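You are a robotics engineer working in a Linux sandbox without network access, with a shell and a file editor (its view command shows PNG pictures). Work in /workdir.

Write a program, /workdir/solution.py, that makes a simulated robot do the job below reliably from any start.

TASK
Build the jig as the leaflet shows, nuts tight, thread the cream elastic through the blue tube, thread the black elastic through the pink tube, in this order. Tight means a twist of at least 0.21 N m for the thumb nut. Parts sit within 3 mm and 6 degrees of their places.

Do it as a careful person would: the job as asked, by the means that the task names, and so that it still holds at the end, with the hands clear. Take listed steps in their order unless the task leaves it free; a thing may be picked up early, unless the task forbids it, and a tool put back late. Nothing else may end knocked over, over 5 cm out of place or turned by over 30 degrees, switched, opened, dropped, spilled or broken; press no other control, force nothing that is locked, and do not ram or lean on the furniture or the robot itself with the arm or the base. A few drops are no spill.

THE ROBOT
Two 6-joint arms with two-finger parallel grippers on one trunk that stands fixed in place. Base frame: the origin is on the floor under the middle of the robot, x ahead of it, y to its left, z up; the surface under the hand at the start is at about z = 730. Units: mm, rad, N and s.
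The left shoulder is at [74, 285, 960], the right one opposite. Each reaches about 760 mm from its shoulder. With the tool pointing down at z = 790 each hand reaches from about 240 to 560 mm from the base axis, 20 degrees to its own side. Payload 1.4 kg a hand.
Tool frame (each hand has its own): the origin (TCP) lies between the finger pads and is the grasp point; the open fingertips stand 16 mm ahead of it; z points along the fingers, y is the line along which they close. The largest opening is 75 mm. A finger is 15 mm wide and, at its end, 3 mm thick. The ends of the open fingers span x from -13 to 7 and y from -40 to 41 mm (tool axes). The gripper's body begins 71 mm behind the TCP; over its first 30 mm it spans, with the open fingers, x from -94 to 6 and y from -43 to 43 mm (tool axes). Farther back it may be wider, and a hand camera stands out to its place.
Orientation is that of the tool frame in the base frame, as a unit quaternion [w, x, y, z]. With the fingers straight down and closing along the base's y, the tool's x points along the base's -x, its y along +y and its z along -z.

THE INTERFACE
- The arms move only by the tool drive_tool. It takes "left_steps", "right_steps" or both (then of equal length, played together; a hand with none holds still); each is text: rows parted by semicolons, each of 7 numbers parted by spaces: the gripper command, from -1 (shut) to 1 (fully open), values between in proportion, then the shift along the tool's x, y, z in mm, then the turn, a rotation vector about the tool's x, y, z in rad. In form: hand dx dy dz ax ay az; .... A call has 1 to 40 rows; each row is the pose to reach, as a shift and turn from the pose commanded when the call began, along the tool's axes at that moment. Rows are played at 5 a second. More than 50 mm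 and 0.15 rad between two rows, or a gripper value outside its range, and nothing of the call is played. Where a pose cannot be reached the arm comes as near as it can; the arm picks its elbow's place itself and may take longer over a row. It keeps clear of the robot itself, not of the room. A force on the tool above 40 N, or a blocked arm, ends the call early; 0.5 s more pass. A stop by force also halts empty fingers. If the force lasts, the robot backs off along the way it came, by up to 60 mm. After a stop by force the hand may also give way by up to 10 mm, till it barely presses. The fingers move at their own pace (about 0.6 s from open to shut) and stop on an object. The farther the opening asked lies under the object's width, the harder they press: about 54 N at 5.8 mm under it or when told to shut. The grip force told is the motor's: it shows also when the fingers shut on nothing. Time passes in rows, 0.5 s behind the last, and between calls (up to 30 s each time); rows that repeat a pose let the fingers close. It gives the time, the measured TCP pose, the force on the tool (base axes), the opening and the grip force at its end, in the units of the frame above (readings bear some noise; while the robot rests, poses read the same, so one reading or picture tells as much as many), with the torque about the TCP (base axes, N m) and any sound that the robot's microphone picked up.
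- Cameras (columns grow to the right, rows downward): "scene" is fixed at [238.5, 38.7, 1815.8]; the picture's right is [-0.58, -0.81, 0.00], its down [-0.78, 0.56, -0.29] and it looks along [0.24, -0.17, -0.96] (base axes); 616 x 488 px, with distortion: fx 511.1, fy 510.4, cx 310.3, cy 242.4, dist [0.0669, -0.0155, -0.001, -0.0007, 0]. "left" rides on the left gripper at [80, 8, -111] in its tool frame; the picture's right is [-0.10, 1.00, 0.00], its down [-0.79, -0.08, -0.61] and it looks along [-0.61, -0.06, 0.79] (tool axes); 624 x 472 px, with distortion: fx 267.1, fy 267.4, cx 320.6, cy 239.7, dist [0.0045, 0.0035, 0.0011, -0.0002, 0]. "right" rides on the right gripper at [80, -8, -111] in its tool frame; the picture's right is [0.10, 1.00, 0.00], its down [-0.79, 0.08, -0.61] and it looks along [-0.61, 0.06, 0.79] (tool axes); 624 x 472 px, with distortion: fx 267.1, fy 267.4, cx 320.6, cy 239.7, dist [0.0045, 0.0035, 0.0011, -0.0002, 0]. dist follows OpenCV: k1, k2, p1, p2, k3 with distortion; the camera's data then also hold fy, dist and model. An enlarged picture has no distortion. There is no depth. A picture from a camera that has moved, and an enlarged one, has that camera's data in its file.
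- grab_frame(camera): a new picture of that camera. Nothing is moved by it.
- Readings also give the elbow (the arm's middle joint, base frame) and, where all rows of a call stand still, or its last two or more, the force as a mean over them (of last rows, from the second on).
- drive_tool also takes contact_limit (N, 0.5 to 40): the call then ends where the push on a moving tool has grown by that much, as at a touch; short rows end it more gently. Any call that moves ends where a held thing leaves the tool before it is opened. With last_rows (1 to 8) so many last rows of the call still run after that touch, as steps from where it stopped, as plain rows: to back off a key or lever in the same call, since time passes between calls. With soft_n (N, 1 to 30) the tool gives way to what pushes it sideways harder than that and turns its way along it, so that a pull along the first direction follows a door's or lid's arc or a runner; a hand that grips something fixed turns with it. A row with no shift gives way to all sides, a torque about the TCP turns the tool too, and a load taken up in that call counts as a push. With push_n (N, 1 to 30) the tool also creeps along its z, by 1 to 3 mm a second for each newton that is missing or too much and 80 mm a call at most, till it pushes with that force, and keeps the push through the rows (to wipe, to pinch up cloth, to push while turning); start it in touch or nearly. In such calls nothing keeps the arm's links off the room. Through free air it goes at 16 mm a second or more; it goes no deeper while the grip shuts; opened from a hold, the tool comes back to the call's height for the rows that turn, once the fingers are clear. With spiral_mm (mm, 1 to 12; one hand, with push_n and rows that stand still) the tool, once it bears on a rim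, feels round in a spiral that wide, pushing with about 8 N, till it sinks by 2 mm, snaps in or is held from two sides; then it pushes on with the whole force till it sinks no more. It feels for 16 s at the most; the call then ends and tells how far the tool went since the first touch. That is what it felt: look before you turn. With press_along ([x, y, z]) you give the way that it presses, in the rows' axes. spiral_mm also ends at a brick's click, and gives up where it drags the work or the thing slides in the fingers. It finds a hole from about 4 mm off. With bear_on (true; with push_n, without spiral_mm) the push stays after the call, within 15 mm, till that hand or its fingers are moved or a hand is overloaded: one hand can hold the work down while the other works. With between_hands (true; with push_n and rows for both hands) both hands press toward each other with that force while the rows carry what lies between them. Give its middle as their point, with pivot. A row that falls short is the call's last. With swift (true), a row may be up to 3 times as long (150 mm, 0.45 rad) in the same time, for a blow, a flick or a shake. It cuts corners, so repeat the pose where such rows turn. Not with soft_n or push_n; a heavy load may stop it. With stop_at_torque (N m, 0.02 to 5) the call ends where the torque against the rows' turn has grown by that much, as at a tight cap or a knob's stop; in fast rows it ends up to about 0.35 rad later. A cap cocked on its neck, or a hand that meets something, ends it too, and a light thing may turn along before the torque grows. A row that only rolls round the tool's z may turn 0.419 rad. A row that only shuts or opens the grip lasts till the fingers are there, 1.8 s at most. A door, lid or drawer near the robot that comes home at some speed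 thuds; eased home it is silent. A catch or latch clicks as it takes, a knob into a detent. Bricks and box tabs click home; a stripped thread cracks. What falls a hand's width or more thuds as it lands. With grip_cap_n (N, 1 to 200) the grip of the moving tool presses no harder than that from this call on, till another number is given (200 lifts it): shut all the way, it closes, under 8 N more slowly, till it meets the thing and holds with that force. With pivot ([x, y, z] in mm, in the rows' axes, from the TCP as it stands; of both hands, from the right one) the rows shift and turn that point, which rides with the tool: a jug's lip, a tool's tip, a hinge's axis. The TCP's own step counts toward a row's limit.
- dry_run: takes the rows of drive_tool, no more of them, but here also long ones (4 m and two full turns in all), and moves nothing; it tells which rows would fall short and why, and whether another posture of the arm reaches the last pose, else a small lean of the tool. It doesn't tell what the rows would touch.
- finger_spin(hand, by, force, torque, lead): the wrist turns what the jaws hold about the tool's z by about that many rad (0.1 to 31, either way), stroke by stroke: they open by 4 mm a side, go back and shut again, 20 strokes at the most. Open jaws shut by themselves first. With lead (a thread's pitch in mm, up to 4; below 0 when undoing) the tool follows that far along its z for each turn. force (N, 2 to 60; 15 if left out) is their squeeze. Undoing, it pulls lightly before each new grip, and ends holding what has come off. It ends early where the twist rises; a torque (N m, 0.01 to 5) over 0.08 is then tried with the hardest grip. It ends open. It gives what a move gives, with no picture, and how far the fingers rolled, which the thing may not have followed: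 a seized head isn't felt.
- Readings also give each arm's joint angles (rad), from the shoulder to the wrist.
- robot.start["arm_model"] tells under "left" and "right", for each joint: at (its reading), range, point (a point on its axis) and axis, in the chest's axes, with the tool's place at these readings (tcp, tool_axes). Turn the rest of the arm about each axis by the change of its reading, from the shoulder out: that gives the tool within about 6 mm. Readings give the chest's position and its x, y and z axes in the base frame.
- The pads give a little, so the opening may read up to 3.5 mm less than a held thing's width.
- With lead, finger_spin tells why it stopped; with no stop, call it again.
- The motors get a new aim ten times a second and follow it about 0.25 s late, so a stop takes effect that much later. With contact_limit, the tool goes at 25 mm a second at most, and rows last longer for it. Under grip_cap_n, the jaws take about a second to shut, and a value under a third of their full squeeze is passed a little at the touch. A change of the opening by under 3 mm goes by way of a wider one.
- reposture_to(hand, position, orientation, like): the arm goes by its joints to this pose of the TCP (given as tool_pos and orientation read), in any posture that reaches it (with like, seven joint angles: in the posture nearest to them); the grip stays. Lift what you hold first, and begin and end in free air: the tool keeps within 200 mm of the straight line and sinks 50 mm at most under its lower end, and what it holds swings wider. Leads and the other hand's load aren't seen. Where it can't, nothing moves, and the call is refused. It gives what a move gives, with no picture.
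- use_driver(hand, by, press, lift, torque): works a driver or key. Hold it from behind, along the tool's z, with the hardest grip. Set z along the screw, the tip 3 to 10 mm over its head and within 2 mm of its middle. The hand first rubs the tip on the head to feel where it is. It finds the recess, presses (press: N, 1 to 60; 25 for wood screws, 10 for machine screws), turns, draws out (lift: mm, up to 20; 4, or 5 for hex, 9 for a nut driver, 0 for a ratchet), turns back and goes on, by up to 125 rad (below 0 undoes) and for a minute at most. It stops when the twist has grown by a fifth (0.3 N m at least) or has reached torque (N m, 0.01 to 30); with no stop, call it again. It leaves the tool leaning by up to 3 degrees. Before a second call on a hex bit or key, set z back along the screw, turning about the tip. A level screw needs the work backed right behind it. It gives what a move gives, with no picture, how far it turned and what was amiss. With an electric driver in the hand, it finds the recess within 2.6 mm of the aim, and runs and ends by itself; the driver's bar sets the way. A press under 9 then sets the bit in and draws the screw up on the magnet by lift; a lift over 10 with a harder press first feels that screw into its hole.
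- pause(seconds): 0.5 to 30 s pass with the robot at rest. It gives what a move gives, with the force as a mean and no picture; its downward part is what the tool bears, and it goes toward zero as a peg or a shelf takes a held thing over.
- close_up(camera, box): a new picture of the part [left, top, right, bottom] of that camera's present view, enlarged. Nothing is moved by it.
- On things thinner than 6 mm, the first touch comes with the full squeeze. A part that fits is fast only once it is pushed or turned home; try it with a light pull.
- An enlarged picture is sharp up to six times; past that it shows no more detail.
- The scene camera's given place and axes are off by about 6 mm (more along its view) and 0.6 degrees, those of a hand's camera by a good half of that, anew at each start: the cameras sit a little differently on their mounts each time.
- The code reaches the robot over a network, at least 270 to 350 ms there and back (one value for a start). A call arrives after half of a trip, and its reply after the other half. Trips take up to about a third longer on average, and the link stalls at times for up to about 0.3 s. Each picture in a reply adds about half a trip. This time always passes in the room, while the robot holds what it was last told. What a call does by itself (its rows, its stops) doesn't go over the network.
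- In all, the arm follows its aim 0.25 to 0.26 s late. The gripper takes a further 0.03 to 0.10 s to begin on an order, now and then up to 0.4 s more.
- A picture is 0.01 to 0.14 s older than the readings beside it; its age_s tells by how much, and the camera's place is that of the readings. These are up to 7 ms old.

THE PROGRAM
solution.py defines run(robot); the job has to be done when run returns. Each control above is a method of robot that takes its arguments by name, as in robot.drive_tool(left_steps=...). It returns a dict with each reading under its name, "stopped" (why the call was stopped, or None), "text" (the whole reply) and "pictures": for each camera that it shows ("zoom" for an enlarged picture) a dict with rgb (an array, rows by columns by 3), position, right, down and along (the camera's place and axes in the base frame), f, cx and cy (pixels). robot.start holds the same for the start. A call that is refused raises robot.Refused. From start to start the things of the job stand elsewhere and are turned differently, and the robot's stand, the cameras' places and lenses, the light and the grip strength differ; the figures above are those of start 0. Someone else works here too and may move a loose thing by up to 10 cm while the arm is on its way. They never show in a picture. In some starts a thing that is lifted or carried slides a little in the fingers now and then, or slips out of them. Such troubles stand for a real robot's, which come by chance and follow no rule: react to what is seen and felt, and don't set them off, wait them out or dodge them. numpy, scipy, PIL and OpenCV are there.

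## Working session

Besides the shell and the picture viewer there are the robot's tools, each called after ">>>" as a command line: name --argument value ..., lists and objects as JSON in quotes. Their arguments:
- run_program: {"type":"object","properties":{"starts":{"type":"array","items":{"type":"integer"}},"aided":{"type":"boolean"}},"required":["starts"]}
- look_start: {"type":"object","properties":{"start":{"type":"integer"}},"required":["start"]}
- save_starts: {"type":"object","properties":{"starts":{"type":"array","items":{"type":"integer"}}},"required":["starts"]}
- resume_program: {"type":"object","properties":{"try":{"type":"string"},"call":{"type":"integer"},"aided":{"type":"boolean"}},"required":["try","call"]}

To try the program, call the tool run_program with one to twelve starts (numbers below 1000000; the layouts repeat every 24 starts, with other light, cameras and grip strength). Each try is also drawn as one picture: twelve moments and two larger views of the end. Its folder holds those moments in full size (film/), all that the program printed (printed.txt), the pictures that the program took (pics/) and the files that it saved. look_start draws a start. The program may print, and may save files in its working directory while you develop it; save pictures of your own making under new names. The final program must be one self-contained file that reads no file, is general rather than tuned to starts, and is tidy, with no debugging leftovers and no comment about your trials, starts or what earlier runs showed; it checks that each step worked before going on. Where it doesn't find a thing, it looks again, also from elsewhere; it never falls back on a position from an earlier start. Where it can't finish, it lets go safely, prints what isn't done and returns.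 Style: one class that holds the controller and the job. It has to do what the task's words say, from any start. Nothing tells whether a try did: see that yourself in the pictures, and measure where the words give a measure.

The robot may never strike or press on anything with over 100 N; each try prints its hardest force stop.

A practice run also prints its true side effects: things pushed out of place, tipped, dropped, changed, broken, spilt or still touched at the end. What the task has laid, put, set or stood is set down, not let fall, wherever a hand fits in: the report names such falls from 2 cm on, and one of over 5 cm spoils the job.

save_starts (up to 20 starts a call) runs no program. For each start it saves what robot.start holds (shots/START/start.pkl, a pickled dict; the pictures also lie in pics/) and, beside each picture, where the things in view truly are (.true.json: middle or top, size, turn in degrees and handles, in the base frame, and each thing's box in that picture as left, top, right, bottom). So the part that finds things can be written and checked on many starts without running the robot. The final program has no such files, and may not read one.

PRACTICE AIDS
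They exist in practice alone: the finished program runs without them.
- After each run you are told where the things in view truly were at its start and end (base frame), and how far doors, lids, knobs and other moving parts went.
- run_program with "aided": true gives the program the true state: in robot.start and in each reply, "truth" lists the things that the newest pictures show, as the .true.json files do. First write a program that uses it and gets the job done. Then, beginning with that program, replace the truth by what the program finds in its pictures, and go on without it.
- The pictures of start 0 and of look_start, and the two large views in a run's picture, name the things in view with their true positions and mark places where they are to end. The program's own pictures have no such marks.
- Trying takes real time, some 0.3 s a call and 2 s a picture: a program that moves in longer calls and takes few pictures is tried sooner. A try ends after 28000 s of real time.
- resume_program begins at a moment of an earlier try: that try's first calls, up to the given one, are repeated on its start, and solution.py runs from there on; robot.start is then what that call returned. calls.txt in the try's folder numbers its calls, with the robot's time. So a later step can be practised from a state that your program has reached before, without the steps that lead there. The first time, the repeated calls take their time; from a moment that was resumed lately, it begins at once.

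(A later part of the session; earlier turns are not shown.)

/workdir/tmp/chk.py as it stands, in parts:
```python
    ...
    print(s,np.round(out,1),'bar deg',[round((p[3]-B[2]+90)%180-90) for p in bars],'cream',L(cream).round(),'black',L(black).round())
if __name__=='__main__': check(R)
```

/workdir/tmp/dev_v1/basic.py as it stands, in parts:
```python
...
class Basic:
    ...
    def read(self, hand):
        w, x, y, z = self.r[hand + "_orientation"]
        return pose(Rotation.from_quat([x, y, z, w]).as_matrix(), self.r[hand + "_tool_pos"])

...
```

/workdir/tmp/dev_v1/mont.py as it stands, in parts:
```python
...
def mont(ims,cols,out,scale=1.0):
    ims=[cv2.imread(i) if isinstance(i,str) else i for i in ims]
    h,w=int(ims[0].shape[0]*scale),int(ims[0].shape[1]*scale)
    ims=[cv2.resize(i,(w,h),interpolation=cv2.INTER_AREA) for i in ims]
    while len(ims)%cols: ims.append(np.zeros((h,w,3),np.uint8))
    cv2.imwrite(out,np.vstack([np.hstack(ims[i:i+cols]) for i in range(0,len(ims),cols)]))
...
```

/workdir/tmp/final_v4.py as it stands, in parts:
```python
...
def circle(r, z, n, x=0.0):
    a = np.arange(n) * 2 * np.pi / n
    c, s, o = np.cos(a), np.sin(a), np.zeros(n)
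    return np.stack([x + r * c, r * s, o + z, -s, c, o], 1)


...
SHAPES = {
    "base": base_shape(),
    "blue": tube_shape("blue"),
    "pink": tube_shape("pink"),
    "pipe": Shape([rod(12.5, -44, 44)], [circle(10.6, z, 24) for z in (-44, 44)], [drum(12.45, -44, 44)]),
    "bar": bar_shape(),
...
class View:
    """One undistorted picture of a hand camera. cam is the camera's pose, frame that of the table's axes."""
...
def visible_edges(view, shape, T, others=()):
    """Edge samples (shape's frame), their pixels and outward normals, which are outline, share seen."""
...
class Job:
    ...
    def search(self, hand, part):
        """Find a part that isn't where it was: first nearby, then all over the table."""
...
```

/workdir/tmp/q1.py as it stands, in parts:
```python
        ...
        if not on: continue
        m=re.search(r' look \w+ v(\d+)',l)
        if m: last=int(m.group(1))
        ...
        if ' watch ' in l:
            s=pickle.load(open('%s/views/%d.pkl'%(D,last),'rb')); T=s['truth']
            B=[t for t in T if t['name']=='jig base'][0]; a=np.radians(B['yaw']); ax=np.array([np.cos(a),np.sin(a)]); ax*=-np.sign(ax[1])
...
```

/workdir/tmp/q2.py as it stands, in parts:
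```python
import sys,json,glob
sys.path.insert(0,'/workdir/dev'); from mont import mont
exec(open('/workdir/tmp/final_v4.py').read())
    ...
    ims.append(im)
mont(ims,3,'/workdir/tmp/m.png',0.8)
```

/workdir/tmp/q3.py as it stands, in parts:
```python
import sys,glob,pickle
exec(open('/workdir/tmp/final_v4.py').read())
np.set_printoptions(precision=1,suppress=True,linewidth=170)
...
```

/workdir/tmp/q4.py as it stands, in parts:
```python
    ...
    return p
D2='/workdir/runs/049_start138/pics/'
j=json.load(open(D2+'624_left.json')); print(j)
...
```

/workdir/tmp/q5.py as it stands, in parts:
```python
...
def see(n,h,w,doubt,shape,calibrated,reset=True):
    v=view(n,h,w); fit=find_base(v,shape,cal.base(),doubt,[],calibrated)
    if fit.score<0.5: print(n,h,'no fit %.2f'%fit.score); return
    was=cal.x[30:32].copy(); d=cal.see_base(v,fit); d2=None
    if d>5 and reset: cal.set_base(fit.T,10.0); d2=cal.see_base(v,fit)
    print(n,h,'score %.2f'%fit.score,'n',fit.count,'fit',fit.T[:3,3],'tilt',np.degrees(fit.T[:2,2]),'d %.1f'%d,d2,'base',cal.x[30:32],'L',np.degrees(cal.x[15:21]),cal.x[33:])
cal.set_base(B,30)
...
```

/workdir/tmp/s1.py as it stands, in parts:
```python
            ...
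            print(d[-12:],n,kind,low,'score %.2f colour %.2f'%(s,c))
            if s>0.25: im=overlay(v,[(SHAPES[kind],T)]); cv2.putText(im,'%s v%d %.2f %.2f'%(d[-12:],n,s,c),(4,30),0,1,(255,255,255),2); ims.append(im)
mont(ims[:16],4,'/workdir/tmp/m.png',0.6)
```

```bash
cd /workdir; for d in runs/051_start*; do echo == $d; awk '/ calibrate left/{a=1} / find_tips left/{a=0} a&&/surprise left/{s=s" "$5} END{print "left surprises:",s}' $d/log.txt; grep -h 'TRUE\|blocked' $d/log.txt | sed 's/  */ /g' | cut -c1-110; grep -h '!!' $d/log.txt | sed 's/  */ /g' | cut -c1-110 | head -6; done
```

```text
== runs/051_start114
left surprises:  1.76 1.26 1.50 2.28 2.72 1.89 1.96 2.74
1192.7 #515 blocked grip [-72.7 -0.4 14.8|z 0.60 -0.01 -0.80]
1204.9 #521 TRUE pushed (11.18,788.00,3)
1208.5 #524 TRUE opened (9.73,780.00,11)
1210.4 #526 TRUE drawn back (9.73,780.00,11)
1306.7 #574 blocked grip [-73.3 -6.3 12.7|z 0.62 -0.00 -0.78]
1318.8 #580 TRUE pushed (9.43,787.00,1)
1322.5 #583 TRUE opened (7.98,780.00,11)
1324.3 #585 TRUE drawn back (3.12,780.00,2)
 184.8 #82 !! lay_tube the blue tube didn't go into its trough
== runs/051_start117
left surprises:  2.47 1.22 1.58 2.81 1.40 2.79 1.11 2.00
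1111.8 #472 blocked grip [-73.9 0.4 8.8|z 0.62 0.00 -0.79]
1124.0 #478 TRUE pushed (12.62,786.00,0)
1127.7 #481 TRUE opened (12.27,780.00,11)
1129.6 #483 TRUE drawn back (6.83,780.00,7)
1228.2 #531 blocked (10.78,[-45.1 3.2 12.1]) grip [-72.3 -0.6 12.0|z 0.61 -0.01 -0.79]
1240.4 #537 TRUE pushed (8.46,787.00,1)
1244.1 #540 TRUE opened (6.49,780.00,11)
1246.0 #542 TRUE drawn back (6.49,780.00,11)
== runs/051_start138
left surprises:  4.01 8.73 7.99 10.18 10.87 6.82 6.47
1257.2 #532 !! take_bodkin the cream elastic's bodkin couldn't be taken up
1257.2 #532 !! feed the cream elastic's bodkin couldn't be taken up
1257.2 #532 !! thread the cream elastic's bodkin couldn't be taken up
1392.3 #594 !! take_bodkin the cream elastic's bodkin couldn't be taken up
1392.3 #594 !! feed the cream elastic's bodkin couldn't be taken up
1392.3 #594 !! thread the cream elastic's bodkin couldn't be taken up
== runs/051_start143
left surprises:  3.12 1.74 2.35 2.48 2.53 1.68 2.27 2.68
1269.9 #558 blocked (9.39,[-44.5 12.8 24.9]) grip [-72.1 2.3 8.7|z 0.62 -0.00 -0.78]
1282.1 #564 TRUE pushed (5.51,783.00,1)
1285.8 #567 TRUE opened (6.40,780.00,8)
1287.6 #569 TRUE drawn back (5.40,780.00,8)
1385.3 #616 blocked grip [-73.9 -1.2 12.3|z 0.63 -0.00 -0.78]
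1397.6 #622 TRUE pushed (10.73,786.00,1)
1401.4 #625 TRUE opened (9.73,780.00,11)
1403.3 #627 TRUE drawn back (9.73,780.00,11)
 148.6 #77 !! lay_tube the blue tube didn't go into its trough
 444.0 #238 !! travel the clamp bar slipped out of the fingers
 444.0 #238 !! hover the clamp bar slipped out of the fingers
 444.0 #238 !! set_on_stud the clamp bar slipped out of the fingers
 444.0 #238 !! fit_bar the clamp bar slipped out of the fingers
== runs/051_start162
left surprises:  2.90 8.66 7.08 5.43 4.58 4.02 2.95 2.56
1129.1 #472 blocked grip [-74.7 -0.6 14.9|z 0.60 -0.02 -0.80]
1141.5 #478 TRUE pushed (10.94,782.00,1)
1145.2 #481 TRUE opened (10.49,780.00,10)
1147.2 #483 TRUE drawn back (10.49,780.00,10)
1439.8 #628 blocked grip [-75.3 -3.9 19.6|z 0.60 -0.03 -0.80]
1452.1 #634 TRUE pushed (9.82,786.00,1)
1455.6 #637 TRUE opened (8.62,780.00,11)
1457.5 #639 TRUE drawn back (8.62,780.00,11)
== runs/051_start183
left surprises:  1.47 1.02 0.92 1.52 1.35 1.43
1229.9 #502 blocked (7.60,[-42.1 9.7 25.3]) grip [-67.9 -0.6 14.7|z 0.59 -0.01 -0.81]
1242.4 #508 TRUE pushed (3.22,787.00,1)
1246.3 #511 TRUE opened (2.33,780.00,11)
1248.3 #513 TRUE drawn back (2.33,780.00,11)
1369.0 #568 blocked (5.48,[-43.4 9.5 23.5]) grip [-66.7 0.1 14.2|z 0.60 -0.01 -0.80]
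1381.6 #574 TRUE pushed (1.23,788.00,3)
1385.5 #577 TRUE opened (1.23,780.00,11)
1387.5 #579 TRUE drawn back (1.23,780.00,11)
== runs/051_start186
left surprises:  1.66 1.17 2.13 0.96 2.91 2.79 1.14 1.10
1094.7 #457 blocked (11.22,[-43.4 -3.2 12.1]) grip [-70.6 -0.0 10.4|z 0.63 0.01 -0.78]
1107.1 #463 TRUE pushed (8.52,784.00,1)
1111.0 #466 TRUE opened (8.31,780.00,11)
1112.9 #468 TRUE drawn back (8.31,780.00,11)
1209.3 #517 blocked grip [-74.6 1.8 8.1|z 0.62 -0.01 -0.78]
1221.7 #523 TRUE pushed (10.60,784.00,1)
1225.4 #526 TRUE opened (9.98,780.00,11)
1227.3 #528 TRUE drawn back (9.98,780.00,11)
== runs/051_start46
left surprises:  1.16 2.09 2.04 2.23 1.91 1.59 1.78 2.56
1085.7 #445 blocked (9.81,[-44.7 -3.2 12.1]) grip [-70.5 0.9 9.7|z 0.62 -0.00 -0.78]
1098.0 #451 TRUE pushed (8.68,785.00,1)
1101.8 #454 TRUE opened (8.16,780.00,11)
1103.7 #456 TRUE drawn back (3.70,780.00,2)
1208.7 #503 blocked (11.27,[-45. -6.2 10.8]) grip [-72.2 -2.5 16.6|z 0.62 0.02 -0.78]
1221.1 #509 TRUE pushed (7.48,787.00,1)
1224.8 #512 TRUE opened (6.49,780.00,11)
1226.7 #514 TRUE drawn back (6.49,780.00,11)
== runs/051_start65
left surprises:  1.47 1.45 6.94 3.82 4.76 2.65 2.56 1.43
1165.0 #491 blocked (9.62,[-44.9 -6.2 10.8]) grip [-70.0 -0.3 13.4|z 0.64 -0.01 -0.77]
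1177.4 #497 TRUE pushed (7.41,785.00,1)
1181.2 #500 TRUE opened (7.27,780.00,11)
1183.2 #502 TRUE drawn back (4.14,780.00,2)
1283.8 #548 blocked (10.30,[-44.7 3.2 12.1]) grip [-70.1 -2.8 17.0|z 0.60 0.00 -0.80]
1296.1 #554 TRUE pushed (7.83,789.00,1)
1299.9 #557 TRUE opened (6.77,780.00,11)
1301.9 #559 TRUE drawn back (6.77,780.00,11)
 742.5 #334 !! line the thumb nut slipped out of the fingers
 742.5 #334 !! close_on the thumb nut slipped out of the fingers
 742.5 #334 !! pick the thumb nut slipped out of the fingers
 742.5 #334 !! take the thumb nut slipped out of the fingers
 742.5 #334 !! screw_nut the thumb nut slipped out of the fingers
 767.3 #347 !! line the thumb nut slipped out of the fingers
== runs/051_start88
left surprises:  1.87 2.13 1.75 3.55 1.70 1.64 1.57 2.44
1205.0 #496 blocked (10.39,[-44.6 3.2 12.1]) grip [-70.8 -1.2 4.5|z 0.61 -0.00 -0.79]
1217.7 #502 TRUE pushed (7.83,786.00,1)
1222.0 #505 TRUE opened (7.83,780.00,5)
1224.0 #507 TRUE drawn back (7.83,780.00,4)
1324.7 #555 blocked (11.06,[-44.7 3.2 12.1]) grip [-72.3 -0.9 10.2|z 0.63 -0.01 -0.78]
1337.4 #561 TRUE pushed (8.06,785.00,0)
1341.3 #564 TRUE opened (7.06,780.00,10)
1343.3 #566 TRUE drawn back (7.06,780.00,11)
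 506.0 #251 !! close_on the thumb nut slipped out of the fingers
 506.0 #251 !! pick the thumb nut slipped out of the fingers
 506.0 #251 !! take the thumb nut slipped out of the fingers
 506.0 #251 !! screw_nut the thumb nut slipped out of the fingers
```

```bash
cd /workdir; cat > tmp/q6.py <<'E'
import sys,re,glob,pickle
sys.path.insert(0,'/workdir/dev'); from mont import mont
exec(open('/workdir/tmp/final_v4.py').read())
np.set_printoptions(precision=1,suppress=True,linewidth=170)
def loadview(d,n):
    s=pickle.load(open('%s/views/%d.pkl'%(d,n),'rb'))
    v=View(dict(rgb=cv2.imdecode(s['png'],1),f=s['f'],cx=s['centre'][0],cy=s['centre'][1]),s['hand'],s['joints'],s['width'],s['mount'],s['cam'],s['table'],s.get('frame',np.eye(4)))
    v.fits,v.truth,v.things=s['fits'],s['truth'],s['things']; return v
def calviews(d,hand='left'):
    out=[];on=False
    for l in open(d+'/log.txt'):
        if ' calibrate '+hand in l: on=True
        elif on and (' find_tips ' in l or ' feed ' in l or ' scan ' in l): break
        m=re.search(r' look \w+ v(\d+)',l)
        if on and m: out.append(int(m.group(1)))
    return out
if __name__=='__main__':
    ims=[]
    for d,k in (('051_start138',4),('051_start162',4),('051_start65',4)):
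        d='/workdir/runs/'+d
        for n in calviews(d)[:k]:
            v=loadview(d,n); name,T,sc=max([f for f in v.fits],key=lambda f:f[2]); T=v.cam@T
            im=v.rgb[...,::-1].copy()
            for u in visible_edges(v,SHAPES['base'],T)[1]: cv2.circle(im,tuple((u*16).astype(int)),14,(0,255,255),-1,cv2.LINE_AA,4)
            cv2.putText(im,'%s v%d %.2f'%(d[-3:],n,sc),(4,462),0,0.9,(255,255,255),2); ims.append(im)
            print(d[-12:],n,'q',np.degrees(v.joints),'score %.2f'%sc)
    mont(ims,4,'/workdir/tmp/m.png',0.62)
E
python3 tmp/q6.py; grep -n "calibrate left" -B3 -A12 runs/051_start138/log.txt | cut -c1-200 | head -30; for d in runs/051_start*; do awk '/ calibrate /{if(!n++)a=1} / find_tips | scan /{a=0} a&&/surprise/{s=s" "$5} END{print "builder surprises:",s}' $d/log.txt; done; for d in runs/051_start*; do echo $d $(awk '/surprise/&&$5>4.5{printf "%s:%s:%.0f ",$1,substr($4,1,1),$5}' $d/log.txt); done
```

```text
051_start138 108 q [52.3 33.5 74.9 42.7 84.7 31.2] score 0.62
051_start138 109 q [ 71.9  31.   81.9  41.  121.4  80.8] score 0.71
051_start138 110 q [ 75.1  21.  106.5  12.5 110.7 -46.6] score 0.74
051_start138 111 q [ 48.1   5.1 141.7 -29.3  71.6 -16.1] score 0.68
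051_start162 108 q [54.  32.1 76.9 41.6 84.6 31.6] score 0.60
051_start162 109 q [ 72.7  35.7  79.1  41.1 121.9  81.3] score 0.70
051_start162 110 q [ 75.7  26.9 103.5  12.9 110.7 -45.8] score 0.68
051_start162 111 q [ 50.1  10.7 139.8 -29.5  72.9 -15.1] score 0.71
/051_start65 111 q [44.3 33.  76.1 42.2 84.6 31.3] score 0.72
/051_start65 112 q [ 65.7  34.7  76.7  44.3 124.3  80.3] score 0.74
/051_start65 113 q [ 69.3  25.3 102.4  14.7 113.9 -46.7] score 0.66
/051_start65 114 q [ 57.    8.3 143.5 -34.6  96.9  -9. ] score 0.71
1107-1041.0 #438   thread -45.00
1108-1041.0 #438    park right
1109-1046.8 #439     travel right [294.1 -413.2 990.0|z 0.00 0.00 -1.00] off [ 1.7 -0.3 -0.3] 1.6deg F [-0.3  0.9 -0.3] w 54.20 -> None cpu 0.1
1110:1046.8 #439    calibrate left
1111-1052.1 #440     travel left [342.9 -119.8 932.2|z 0.23 -0.43 -0.87] off [-7.5  2.   1.1] 0.9deg F [-2.9  2.1 -0.6] w 0.00 -> None cpu 0.1
1112-1052.1 #441     look left v108 zoom 2.2 cpu 0.1
1113-1052.1 #441      surprise left 4.01 [373.9 -198.4 755.7|z -0.03 0.10 0.99] base [ 365.  -180.2]
1114-1052.1 #441     base_in v108 1.00 -> [ 0.4 -0.1  0.6 -0.  -0.4 -0. ] fit(0.62 n238 c0.51 [373.9 -198.4 755.7|z -0.03 0.10 0.99]) cpu 3.4
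1115-1058.7 #442     travel left [265.1 -156.2 917.3|z 0.63 -0.11 -0.77] off [-3.  -1.7 -4.3] 0.6deg F [ 0.4 -3.2  0.7] w 0.00 -> None cpu 0.1
1116-1058.7 #443     look left v109 zoom 2.2 cpu 0.1
1117-1058.7 #443      surprise left 8.73 [382.8 -183.9 723.1|z -0.02 -0.07 1.00] base [ 365.  -180.2]
1118-1058.7 #443     base_in v109 1.00 -> None fit(0.71 n246 c0.53 [382.8 -183.9 723.1|z -0.02 -0.07 1.00]) cpu 0.8
1119-1065.4 #444     travel left [261.3 -120.3 904.3|z 0.51 -0.42 -0.75] off [ 1.6  1.6 -0.9] 0.7deg F [ 0.4 -2.6 -0.1] w 0.00 -> None cpu 0.1
1120-1065.4 #445     look left v110 zoom 2.1 cpu 0.1
1121-1065.4 #445      surprise left 7.99 [371.0 -179.2 710.5|z 0.00 -0.06 1.00] base [ 365.  -180.2]
1122-1065.4 #445     base_in v110 1.00 -> None fit(0.74 n180 c0.41 [371.0 -179.2 710.5|z 0.00 -0.06 1.00]) cpu 1.2
builder surprises:  1.88 0.99 1.59 1.52 1.00 1.44
builder surprises:  2.88 1.85 1.81 1.79 2.45 2.87
builder surprises:  2.14 1.36 1.94 2.02 1.23 1.86
builder surprises:  1.80 0.78 1.52 1.15 0.67 2.60
builder surprises:  1.50 1.26 1.99 1.48 0.70 1.72
builder surprises:  1.47 1.02 0.92 1.52 1.35 1.43
builder surprises:  1.75 1.75 1.83 2.00 1.97 1.12
builder surprises:  2.08 1.68 1.52 1.36 1.48 1.91
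builder surprises:  1.45 2.18 1.42 1.96 2.37 0.90
builder surprises:  2.04 1.09 1.68 1.46 2.51 2.39
runs/051_start114
runs/051_start117
runs/051_start138 1058.7:l:9 1065.4:l:8 1070.5:l:10 1087.3:l:11 1092.9:l:7 1098.3:l:6
runs/051_start143
runs/051_start162 1024.6:l:9 1032.4:l:7 1039.5:l:5 1044.5:l:5
runs/051_start183
runs/051_start186 523.4:r:5
runs/051_start46
runs/051_start65 1077.1:l:7 1090.0:l:5
runs/051_start88
```

View /workdir/tmp/m.png

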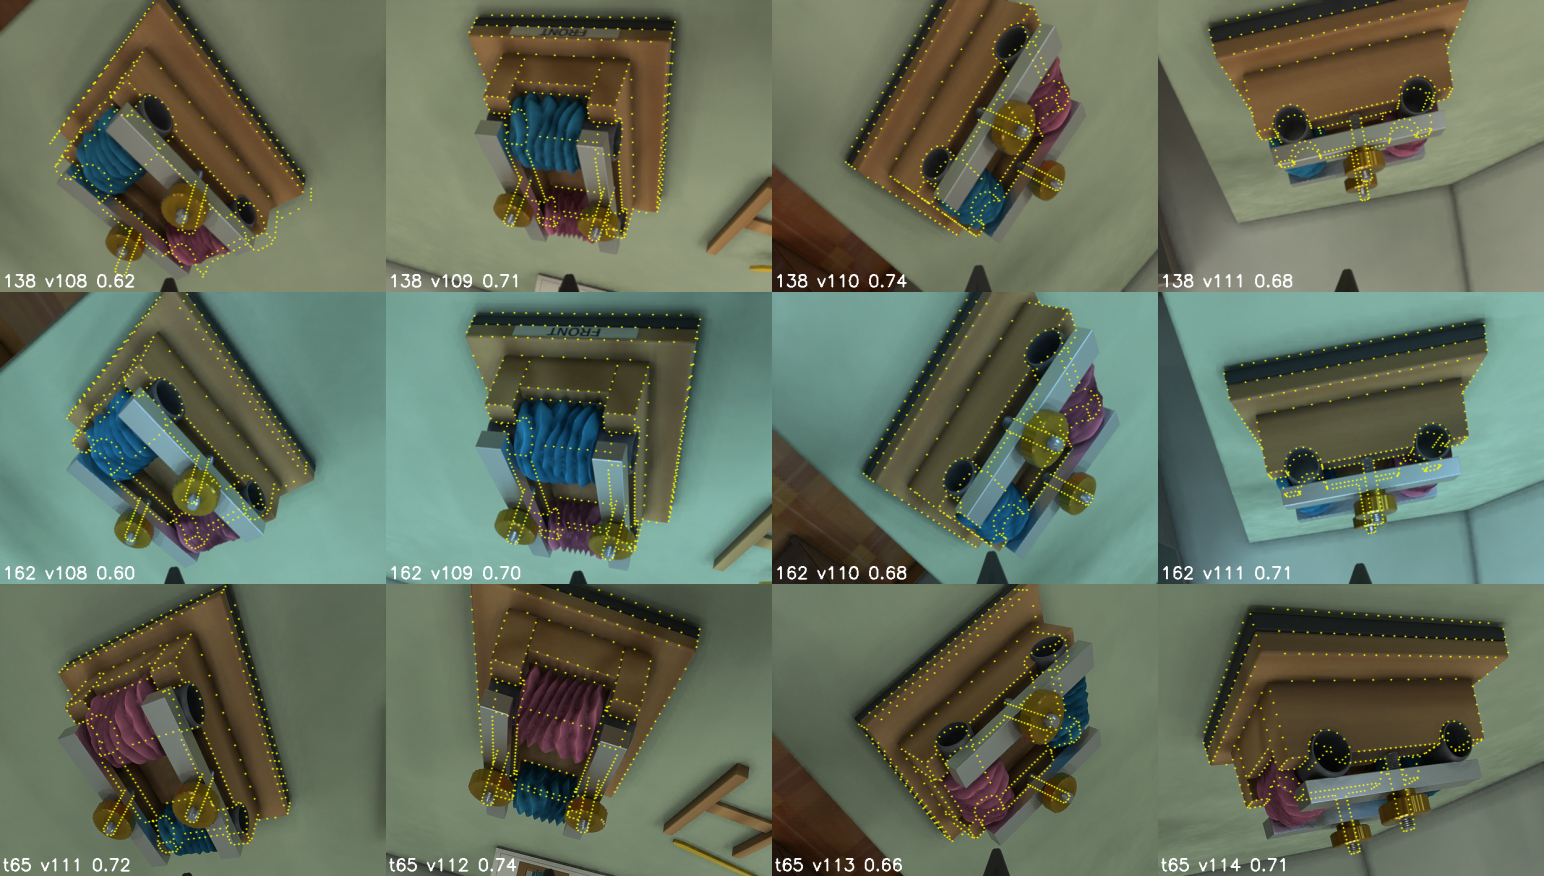

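```bash
cd /workdir; ls dev; cat build.sh; wc -l dev/*.py
```

```text
arm.py
at.py
basic.py
build.py
calib.py
calib_job.py
calls.py
consts.py
crop.py
detect.py
e1.py
e2.py
e3.py
e4.py
e5.py
e6.py
ed.py
evaldet.py
final.py
job.py
kin.py
lint.py
load.py
main.py
mont.py
off.py
pick.py
pics.py
plan.py
script.py
script_full.py
script_l15.py
script_main.py
shapes.py
show.py
strip.py
sum.py
thread.py
trace.py
vision.py
#!/bin/sh
cd /workdir/dev
PARTS="kin.py shapes.py vision.py detect.py calib.py consts.py arm.py plan.py job.py calib_job.py"
for f in pick.py build.py thread.py main.py; do [ -f $f ] && PARTS="$PARTS $f"; done
if [ "$1" = final ]; then cat $PARTS > ../solution.py; python3 strip.py; else cat $PARTS trace.py script.py > ../solution.py; fi
python3 -c "import ast;ast.parse(open('/workdir/solution.py').read())" && (python3 -m pyflakes ../solution.py 2>/dev/null | grep -v redefin | head; true)
    65 dev/arm.py
    12 dev/at.py
    81 dev/basic.py
   396 dev/build.py
    84 dev/calib.py
   170 dev/calib_job.py
    14 dev/calls.py
    34 dev/consts.py
     9 dev/crop.py
   263 dev/detect.py
    22 dev/e1.py
    31 dev/e2.py
    32 dev/e3.py
    34 dev/e4.py
    31 dev/e5.py
    37 dev/e6.py
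     4 dev/ed.py
    19 dev/evaldet.py
    21 dev/final.py
   319 dev/job.py
   150 dev/kin.py
    12 dev/lint.py
    33 dev/load.py
    59 dev/main.py
     9 dev/mont.py
    26 dev/off.py
   460 dev/pick.py
     6 dev/pics.py
    67 dev/plan.py
    25 dev/script.py
    43 dev/script_full.py
    54 dev/script_l15.py
     6 dev/script_main.py
   218 dev/shapes.py
    17 dev/show.py
     9 dev/strip.py
    14 dev/sum.py
   345 dev/thread.py
   159 dev/trace.py
   291 dev/vision.py
  3681 total
```

```bash
cd /workdir; cat dev/job.py
```

```text
class Job:
    """The controller of both arms, and the job. A step raises Trouble where its check fails, and is begun again."""

    def __init__(self, robot):
        self.robot, self.reply = robot, robot.start
        self.lens = {h: {k: robot.start["pictures"][h][k] for k in ("f", "cx", "cy")} for h in SIDE}
        self.cal = Calibration({h: inv(self.reading(h)) @ camera_pose(robot.start["pictures"][h]) for h in SIDE})
        self.aim = {h: self.joints(h) for h in SIDE}
        self.lag = {h: np.zeros(6) for h in SIDE}
        self.opening = {h: 75.0 for h in SIDE}
        self.tint = {h: None for h in SIDE}
        self.calibrated = {h: False for h in SIDE}
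        self.held = {h: None for h in SIDE}
        self.in_hand = {h: None for h in SIDE}
        self.frame, self.builder, self.pull, self.margin = np.eye(4), "right", LONG_PULL, 0.15
        self.parts, self.base_known, self.front_known, self.rounds, self.site = [], False, False, 0, None
        self.room = np.full(GRID.shape[:2], 1e3)
        self.free = {area: np.zeros(GRID.shape[:2], bool) for area in SCAN}
        self.fixtures = {area: np.zeros((0, 3)) for area in SCAN}
        self.rack = np.zeros(GRID.shape[:2], bool)
        self.fed, self.laid = set(), []

    # ------------------------------------------------------------ readings

    def reading(self, hand):
        w, x, y, z = self.reply[hand + "_orientation"]
        return pose(Rotation.from_quat([x, y, z, w]).as_matrix(), self.reply[hand + "_tool_pos"])

    def joints(self, hand):
        q = inverse(hand, self.reading(hand))
        return np.delete(self.reply[hand + "_joint angles"], 2) if q is None else q

    def tool(self, hand):
        return self.cal.tool(hand, self.joints(hand))

    def width(self, hand):
        return self.reply[hand + "_width"]

    # ------------------------------------------------------------ moving

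    def play(self, hand, aims, hold=2, step=46.0, **options):
        """Send the motors through these joint aims. False where the rows were cut short.
        A nearly straight elbow is turned slowly, or the hand would trail its readings."""
        poses, last = [], self.aim[hand]
        for aim in aims:
            far, turn = gap(forward(hand, last), forward(hand, aim))
            bend = max(min(last[ELBOW], aim[ELBOW]) - FORE_BEND, 0.2)
            n = int(max(far / step, turn / 0.135, abs(aim[ELBOW] - last[ELBOW]) / (0.7 * bend ** 2))) + 1
            poses += [last + (aim - last) * (i + 1) / n for i in range(n)]
            last = aim
        poses += [last] * hold
        for first in range(0, len(poses), 40):
            back, chunk = inv(forward(hand, self.aim[hand])), poses[first:first + 40]
            rows = [[self.opening[hand] / 37.5 - 1, *untwist(back @ forward(hand, q))] for q in chunk]
            text = ";".join(" ".join("%.4f" % v for v in row) for row in rows)
            self.reply = self.robot.drive_tool(**{hand + "_steps": text}, **options)
            self.aim[hand] = chunk[-1]
            if self.reply["stopped"] or "out of reach" in self.reply["text"]:
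                self.resync(hand)
                self.check_hold(hand)
                return False
        return True

    def resync(self, hand):
        self.aim[hand], self.lag[hand] = self.joints(hand), np.zeros(6)

    def follow(self, hand, poses, touching=False, **options):
        """Pass through true tool poses, each joint's aim leading by what its friction holds back."""
        q, lag, aims = self.joints(hand), self.lag[hand], []
        for T in poses:
            goal = self.cal.readings(hand, T)
            if goal is None:
                raise Trouble("a pose is out of reach")
            lag, q = np.clip(lag + 20 * (goal - q), *BAND), goal
            aims.append(goal + lag)
        self.lag[hand] = lag
        done = self.play(hand, aims, **options)
        if done and not touching:
            self.aim[hand] = self.aim[hand] + 0.5 * np.clip(self.joints(hand) - q, -0.02, 0.02)
        return done

    def line(self, hand, T, step=30.0, **options):
        return self.follow(hand, straight(self.tool(hand), T, step), **options)

    def settle(self, hand, T, within=1.0, point=(0, 0, 10), weights=np.eye(3), tries=4, lever=60.0):
        """Trim the pose. Joints stick and jump, so only those are moved that gain more than they scatter."""

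        def miss(q):
            now = self.cal.tool(hand, q)
            return np.r_[weights @ (apply(T, point) - apply(now, point)), lever * rotvec(T[:3, :3] @ now[:3, :3].T)]

        for _ in range(tries):
            q, lag = self.joints(hand), self.lag[hand]
            error = miss(q)
            if np.linalg.norm(error[:3]) > 14:
                break
            J = np.column_stack([(error - miss(q + 1e-4 * e)) / 1e-4 for e in np.eye(6)])
            least, choice = max(error @ error - within ** 2, 0), None
            for bits in range(1, 64):
                used = np.array([bits >> i & 1 for i in range(6)], bool)
                change = np.zeros(6)
                change[used] = np.linalg.lstsq(J[:, used], error, rcond=None)[0]
                scatter = JUMP * used * np.where(change * lag > 0, 1.0, 1.3)
                left = np.sum((error - J @ change) ** 2) + np.sum((J * scatter) ** 2) * 0.6
                if left < least:
                    least, choice = left, change
            if choice is None:
                break
            self.lag[hand] = np.where(choice == 0, lag, np.where(choice > 0, BAND[1], BAND[0]))
            self.play(hand, [self.aim[hand] + choice + 0.85 * (self.lag[hand] - lag)], hold=2)
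        return np.linalg.norm(miss(self.joints(hand))[:3])

    def land(self, hand, aim):
        """Come down on this aim with every joint from a set side, as then friction stops them alike each time."""
        self.play(hand, [aim + BACK_OFF, aim + BACK_OFF, aim])
        self.lag[hand] = np.where(BACK_OFF > 0, *BAND)

    def swing(self, hand, joint, point):
        """The way (mm per rad) that a point of the tool takes when this joint alone turns."""
        turned = self.cal.tool(hand, self.joints(hand) + 1e-3 * np.eye(6)[joint])
        return (apply(turned, point) - apply(self.tool(hand), point)) * 1e3

    def nudge(self, hand, joint, change, rows=2):
        """Turn one joint alone: with the others at rest, the tool's way is known."""
        start, lag = self.aim[hand], 0.4 * self.lag[hand]
        lag[joint] = BAND[int(change > 0), joint]
        change, self.lag[hand] = change * np.eye(6)[joint] + lag - self.lag[hand], lag
        return self.play(hand, [start + change * (i + 1) / rows for i in range(rows)], hold=3)

    def nod(self, hand, depth):
        self.nudge(hand, SHOULDER, -depth / self.swing(hand, SHOULDER, (0, 0, 10))[2])

    def fingers(self, hand, opening, **options):
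        self.opening[hand] = float(np.clip(opening, 0, 75))
        self.play(hand, [], hold=2, **options)
        return self.width(hand)

    # ------------------------------------------------------------ finding a way

    def things(self, *skip):
        """Shape and pose of all that is known to lie about."""
        found = [(p.shape, p.T) for p in self.parts if p not in skip and p not in self.held.values()]
        return found + ([(SHAPES["base"], self.cal.base())] if self.base_known and "base" not in skip else [])

    def obstacles(self, hand, *skip):
        other = self.tool(OTHER[hand])
        points = [apply(T, shape.cloud) for shape, T in self.things(*skip)]
        points += [*self.fixtures.values(), apply(other, HAND.cloud[::6]), apply(other, hand_corners(75))]
        return np.vstack(points)

    def clearance(self, hand, T, points, opening=None, floor=TABLE):
        """Least distance of the hand at T, and of what it holds, from the points, the floor and the trunk."""
        opening = self.width(hand) if opening is None else opening
        corners = apply(T, hand_corners(opening))
        room = min(corners[:, 2].min() - floor, body_distance(hand, T, corners), 40.0)
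        local = apply(inv(T), points[np.abs(points - T[:3, 3]).max(1) < 260])
        near = local[(np.abs(local - [0, 0, -90]) < [145, 105, 150]).all(1)]
        if len(near):
            room = min(room, hand_distance(near, opening).min())
        if self.held[hand]:
            shape, grip = self.held[hand].shape, self.in_hand[hand]
            near = apply(inv(grip), local[np.abs(local - grip[:3, 3]).max(1) < shape.radius + 40])
            room = min(room, apply(T @ grip, shape.corners)[:, 2].min() - floor, shape.distance(near).min(initial=40))
        return room

    def slack(self, hand, T):
        q = self.cal.readings(hand, T)
        return -1.0 if q is None else min(slack(hand, T), slack(hand, forward(hand, q)))

    def leeway(self, hand, T):
        """The joints' slack, with 10 mm to the robot's own body counting like 0.1 rad."""
        return min(self.slack(hand, T), body_distance(hand, T, apply(T, hand_corners(50))) / 100)

    def raised(self, hand, T, height):
        """T lifted till the hand and its load are above that height, and drawn in as far as reach demands."""
        low = apply(T, hand_corners(self.width(hand)))[:, 2].min()
        if self.held[hand]:
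            low = min(low, apply(T @ self.in_hand[hand], self.held[hand].shape.corners)[:, 2].min())
        inward = -heading(bearing(hand, T[:3, 3])[0])
        for pull in (0, 20, 45, 80, 120, -30, -60, -100):
            up = moved(T, max(height - low, 0) * UP + pull * inward)
            if self.leeway(hand, up) > 0.03:
                return up
        return T

    def sweep(self, hand, A, B):
        """Poses from A to B with all joints turning evenly."""
        a, b = inverse(hand, A), inverse(hand, B)
        if a is None or b is None:
            return straight(A, B)
        fine = [forward(hand, a + (b - a) * t) for t in np.linspace(0, 1, 9)]
        far, turn = np.max([gap(x, y) for x, y in zip(fine, fine[1:])], 0) * 8
        n = int(max(far / 38, turn / 0.12)) + 1
        return [forward(hand, a + (b - a) * (i + 1) / n) for i in range(n)]

    def route(self, hand, goal):
        """The lowest way to the goal that keeps clear of everything known."""
        start, points = self.tool(hand), self.obstacles(hand)
        ends = [(T, self.clearance(hand, T, points)) for T in (start, goal)]
        best, best_room = None, -np.inf
        for height in (0, 765, 800, 850, 885, 920, None):
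            stops = [self.raised(hand, T, 885 if height is None else height) for T in (start, goal)]
            if height is None:
                midway = bearing(hand, start[:3, 3] / 2 + goal[:3, 3] / 2)[0]
                stops.insert(1, post(hand, -SIDE[hand] * midway, 320, 980))
            path = straight(start, stops[0], 30)
            for A, B in zip(stops, stops[1:]):
                path += self.sweep(hand, A, B)
            path += straight(stops[-1], goal, 30)
            room = np.inf
            for A, B in zip([start] + path, path):
                for T in (between(A, B, 0.5), B):
                    wanted = min([18] + [spare - 1 + 0.12 * gap(T, end)[0] for end, spare in ends])
                    room = min(room, self.clearance(hand, T, points) - wanted, 1e3 * self.slack(hand, T) + 40)
                if room <= best_room:
                    break
            if room > best_room:
                best, best_room = path, room
            if room >= 0:
                break
        if best_room < -12:
            raise Trouble("no clear way for the " + hand + " arm")
        return [B for A, B in zip([start] + best, best) if max(gap(A, B)) > 1e-3] or [goal]

    def travel(self, hand, goal, **options):
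        for _ in range(2):
            if self.follow(hand, self.route(hand, goal), **options):
                return
            self.line(hand, self.raised(hand, self.tool(hand), 860))
        raise Trouble("the " + hand + " arm was stopped on its way")

    def park(self, hand, outward=0.45, reach=260, height=990):
        self.travel(hand, post(hand, outward - SIDE[hand] * azimuth(self.frame[:3, 0]), reach, height), hold=0)

    # ------------------------------------------------------------ looking

    def look(self, hand, points=None, margin=20.0):
        """A picture of the hand's camera, enlarged on the points with that much (mm) around them."""
        lens, size = self.lens[hand], np.array([624.0, 472.0])
        lo, hi = np.zeros(2), size
        if points is not None:
            near = apply(inv(self.cal.camera(hand, self.joints(hand))), np.reshape(points, (-1, 3)))
            depth = np.maximum(near[:, 2:], 40)
            uv, pad = lens["f"] * near[:, :2] / depth + [lens["cx"], lens["cy"]], lens["f"] * margin / depth
            lo, hi = np.clip((uv - pad).min(0), 0, size), np.clip((uv + pad).max(0), 0, size)
            half = size * np.clip(((hi - lo) / size).max(), 1 / 6, 1) / 2
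            middle = np.clip((lo + hi) / 2, half, size - half)
            lo, hi = middle - half, middle + half
        picture = self.robot.close_up(camera=hand, box=[int(round(v)) for v in (*lo, *hi)])["pictures"]["zoom"]
        q = inverse(hand, camera_pose(picture) @ inv(self.cal.given[hand]))
        q = self.joints(hand) if q is None else q
        view = View(picture, hand, q, self.width(hand), self.cal.mount(hand), self.cal.camera(hand, q),
                    self.tint[hand], self.frame)
        if self.tint[hand] is None:
            self.tint[hand] = view.table
        return view

    def repose(self, view):
        view.cam, view.mount = self.cal.camera(view.hand, view.joints), self.cal.mount(view.hand)

    def viewpoint(self, hand, shown, distance, toward=None, steep=0.95):
        """Go where the camera sees that point, or these, from about that elevation and from the azimuth toward."""
        q, points, choices = self.joints(hand), self.obstacles(hand), []
        target = np.reshape(shown, (-1, 3)).mean(0)
        for side in bearing(hand, target)[0] + np.pi + np.linspace(-1.8, 1.8, 13):
            for tilt in np.radians([-55, -40, -25, -10, 5, 20, 35]):
                for lean in (0, -0.4, 0.4):
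                    T = look_pose(hand, target, side, tilt, distance, lean)
                    goal = inverse(hand, T)
                    if goal is not None:
                        eye = unit(apply(T, [80, 0, -111]) - target)
                        cost = 0.25 * np.abs(goal - q).max() + 2 * abs(np.arcsin(eye[2]) - steep) + 0.3 * abs(lean)
                        if toward is not None:
                            cost += 1.5 * abs(wrap(azimuth(eye) - toward)) * np.cos(steep)
                        choices.append((cost, T))
        for _, T in sorted(choices, key=lambda c: c[0]):
            in_sight = platform_distance(np.linspace(apply(T, [80, 0, -111]), shown, 30)) > 12
            if in_sight and self.slack(hand, T) > 0.06 and self.clearance(hand, T, points) > 20:
                return self.travel(hand, T)
        raise Trouble("no place to look from")

    def jig(self):
        """The base's shape with all that sits in it."""
        return SHAPES["base"].carrying([(p.shape, p.seat) for p in self.parts if p.seat is not None])

    def base_in(self, view, doubt=0.0):
        """Take in a sight of the base. Gives its pose as this view has it, or None.
        A sight that is far off tells that the base has moved, unless it comes from the arm that is less known."""
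        others = [(p.shape, p.T) for p in self.parts if p.seat is None and p not in self.held.values()]
        fit = find_base(view, self.jig(), self.cal.base(), doubt, others + self.loads(), self.calibrated[view.hand])
        if fit.score < 0.5:
            return None
        seen, surprise = inv(view.cam) @ fit.T, self.cal.see_base(view, fit)
        say("surprise", view.hand, surprise, fit.T, "base", self.cal.x[30:32])
        if view.hand != self.builder and not self.calibrated[view.hand]:
            if surprise >= Calibration.GATE:
                return None
        elif surprise > 5:
            self.cal.set_base(fit.T, 10.0)
            self.cal.see_base(view, fit)
        self.repose(view)
        for part in self.parts:
            if part.seat is not None:
                part.T = self.cal.base() @ part.seat
        return view.cam @ seen

    def loads(self):
        return [(self.held[h].shape, self.tool(h) @ self.in_hand[h]) for h in SIDE if self.held[h]]

    def check_hold(self, hand):
        """Raise where the fingers have lost their part."""
        part = self.held[hand]
        if part and self.width(hand) < 0.5 * GRIPPED[part.kind]:
            part.T = self.tool(hand) @ self.in_hand[hand]
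            part.T[2, 3] = TABLE + 20
            self.held[hand] = None
            raise Trouble("the " + NAMES[part.kind] + " slipped out of the fingers")
```

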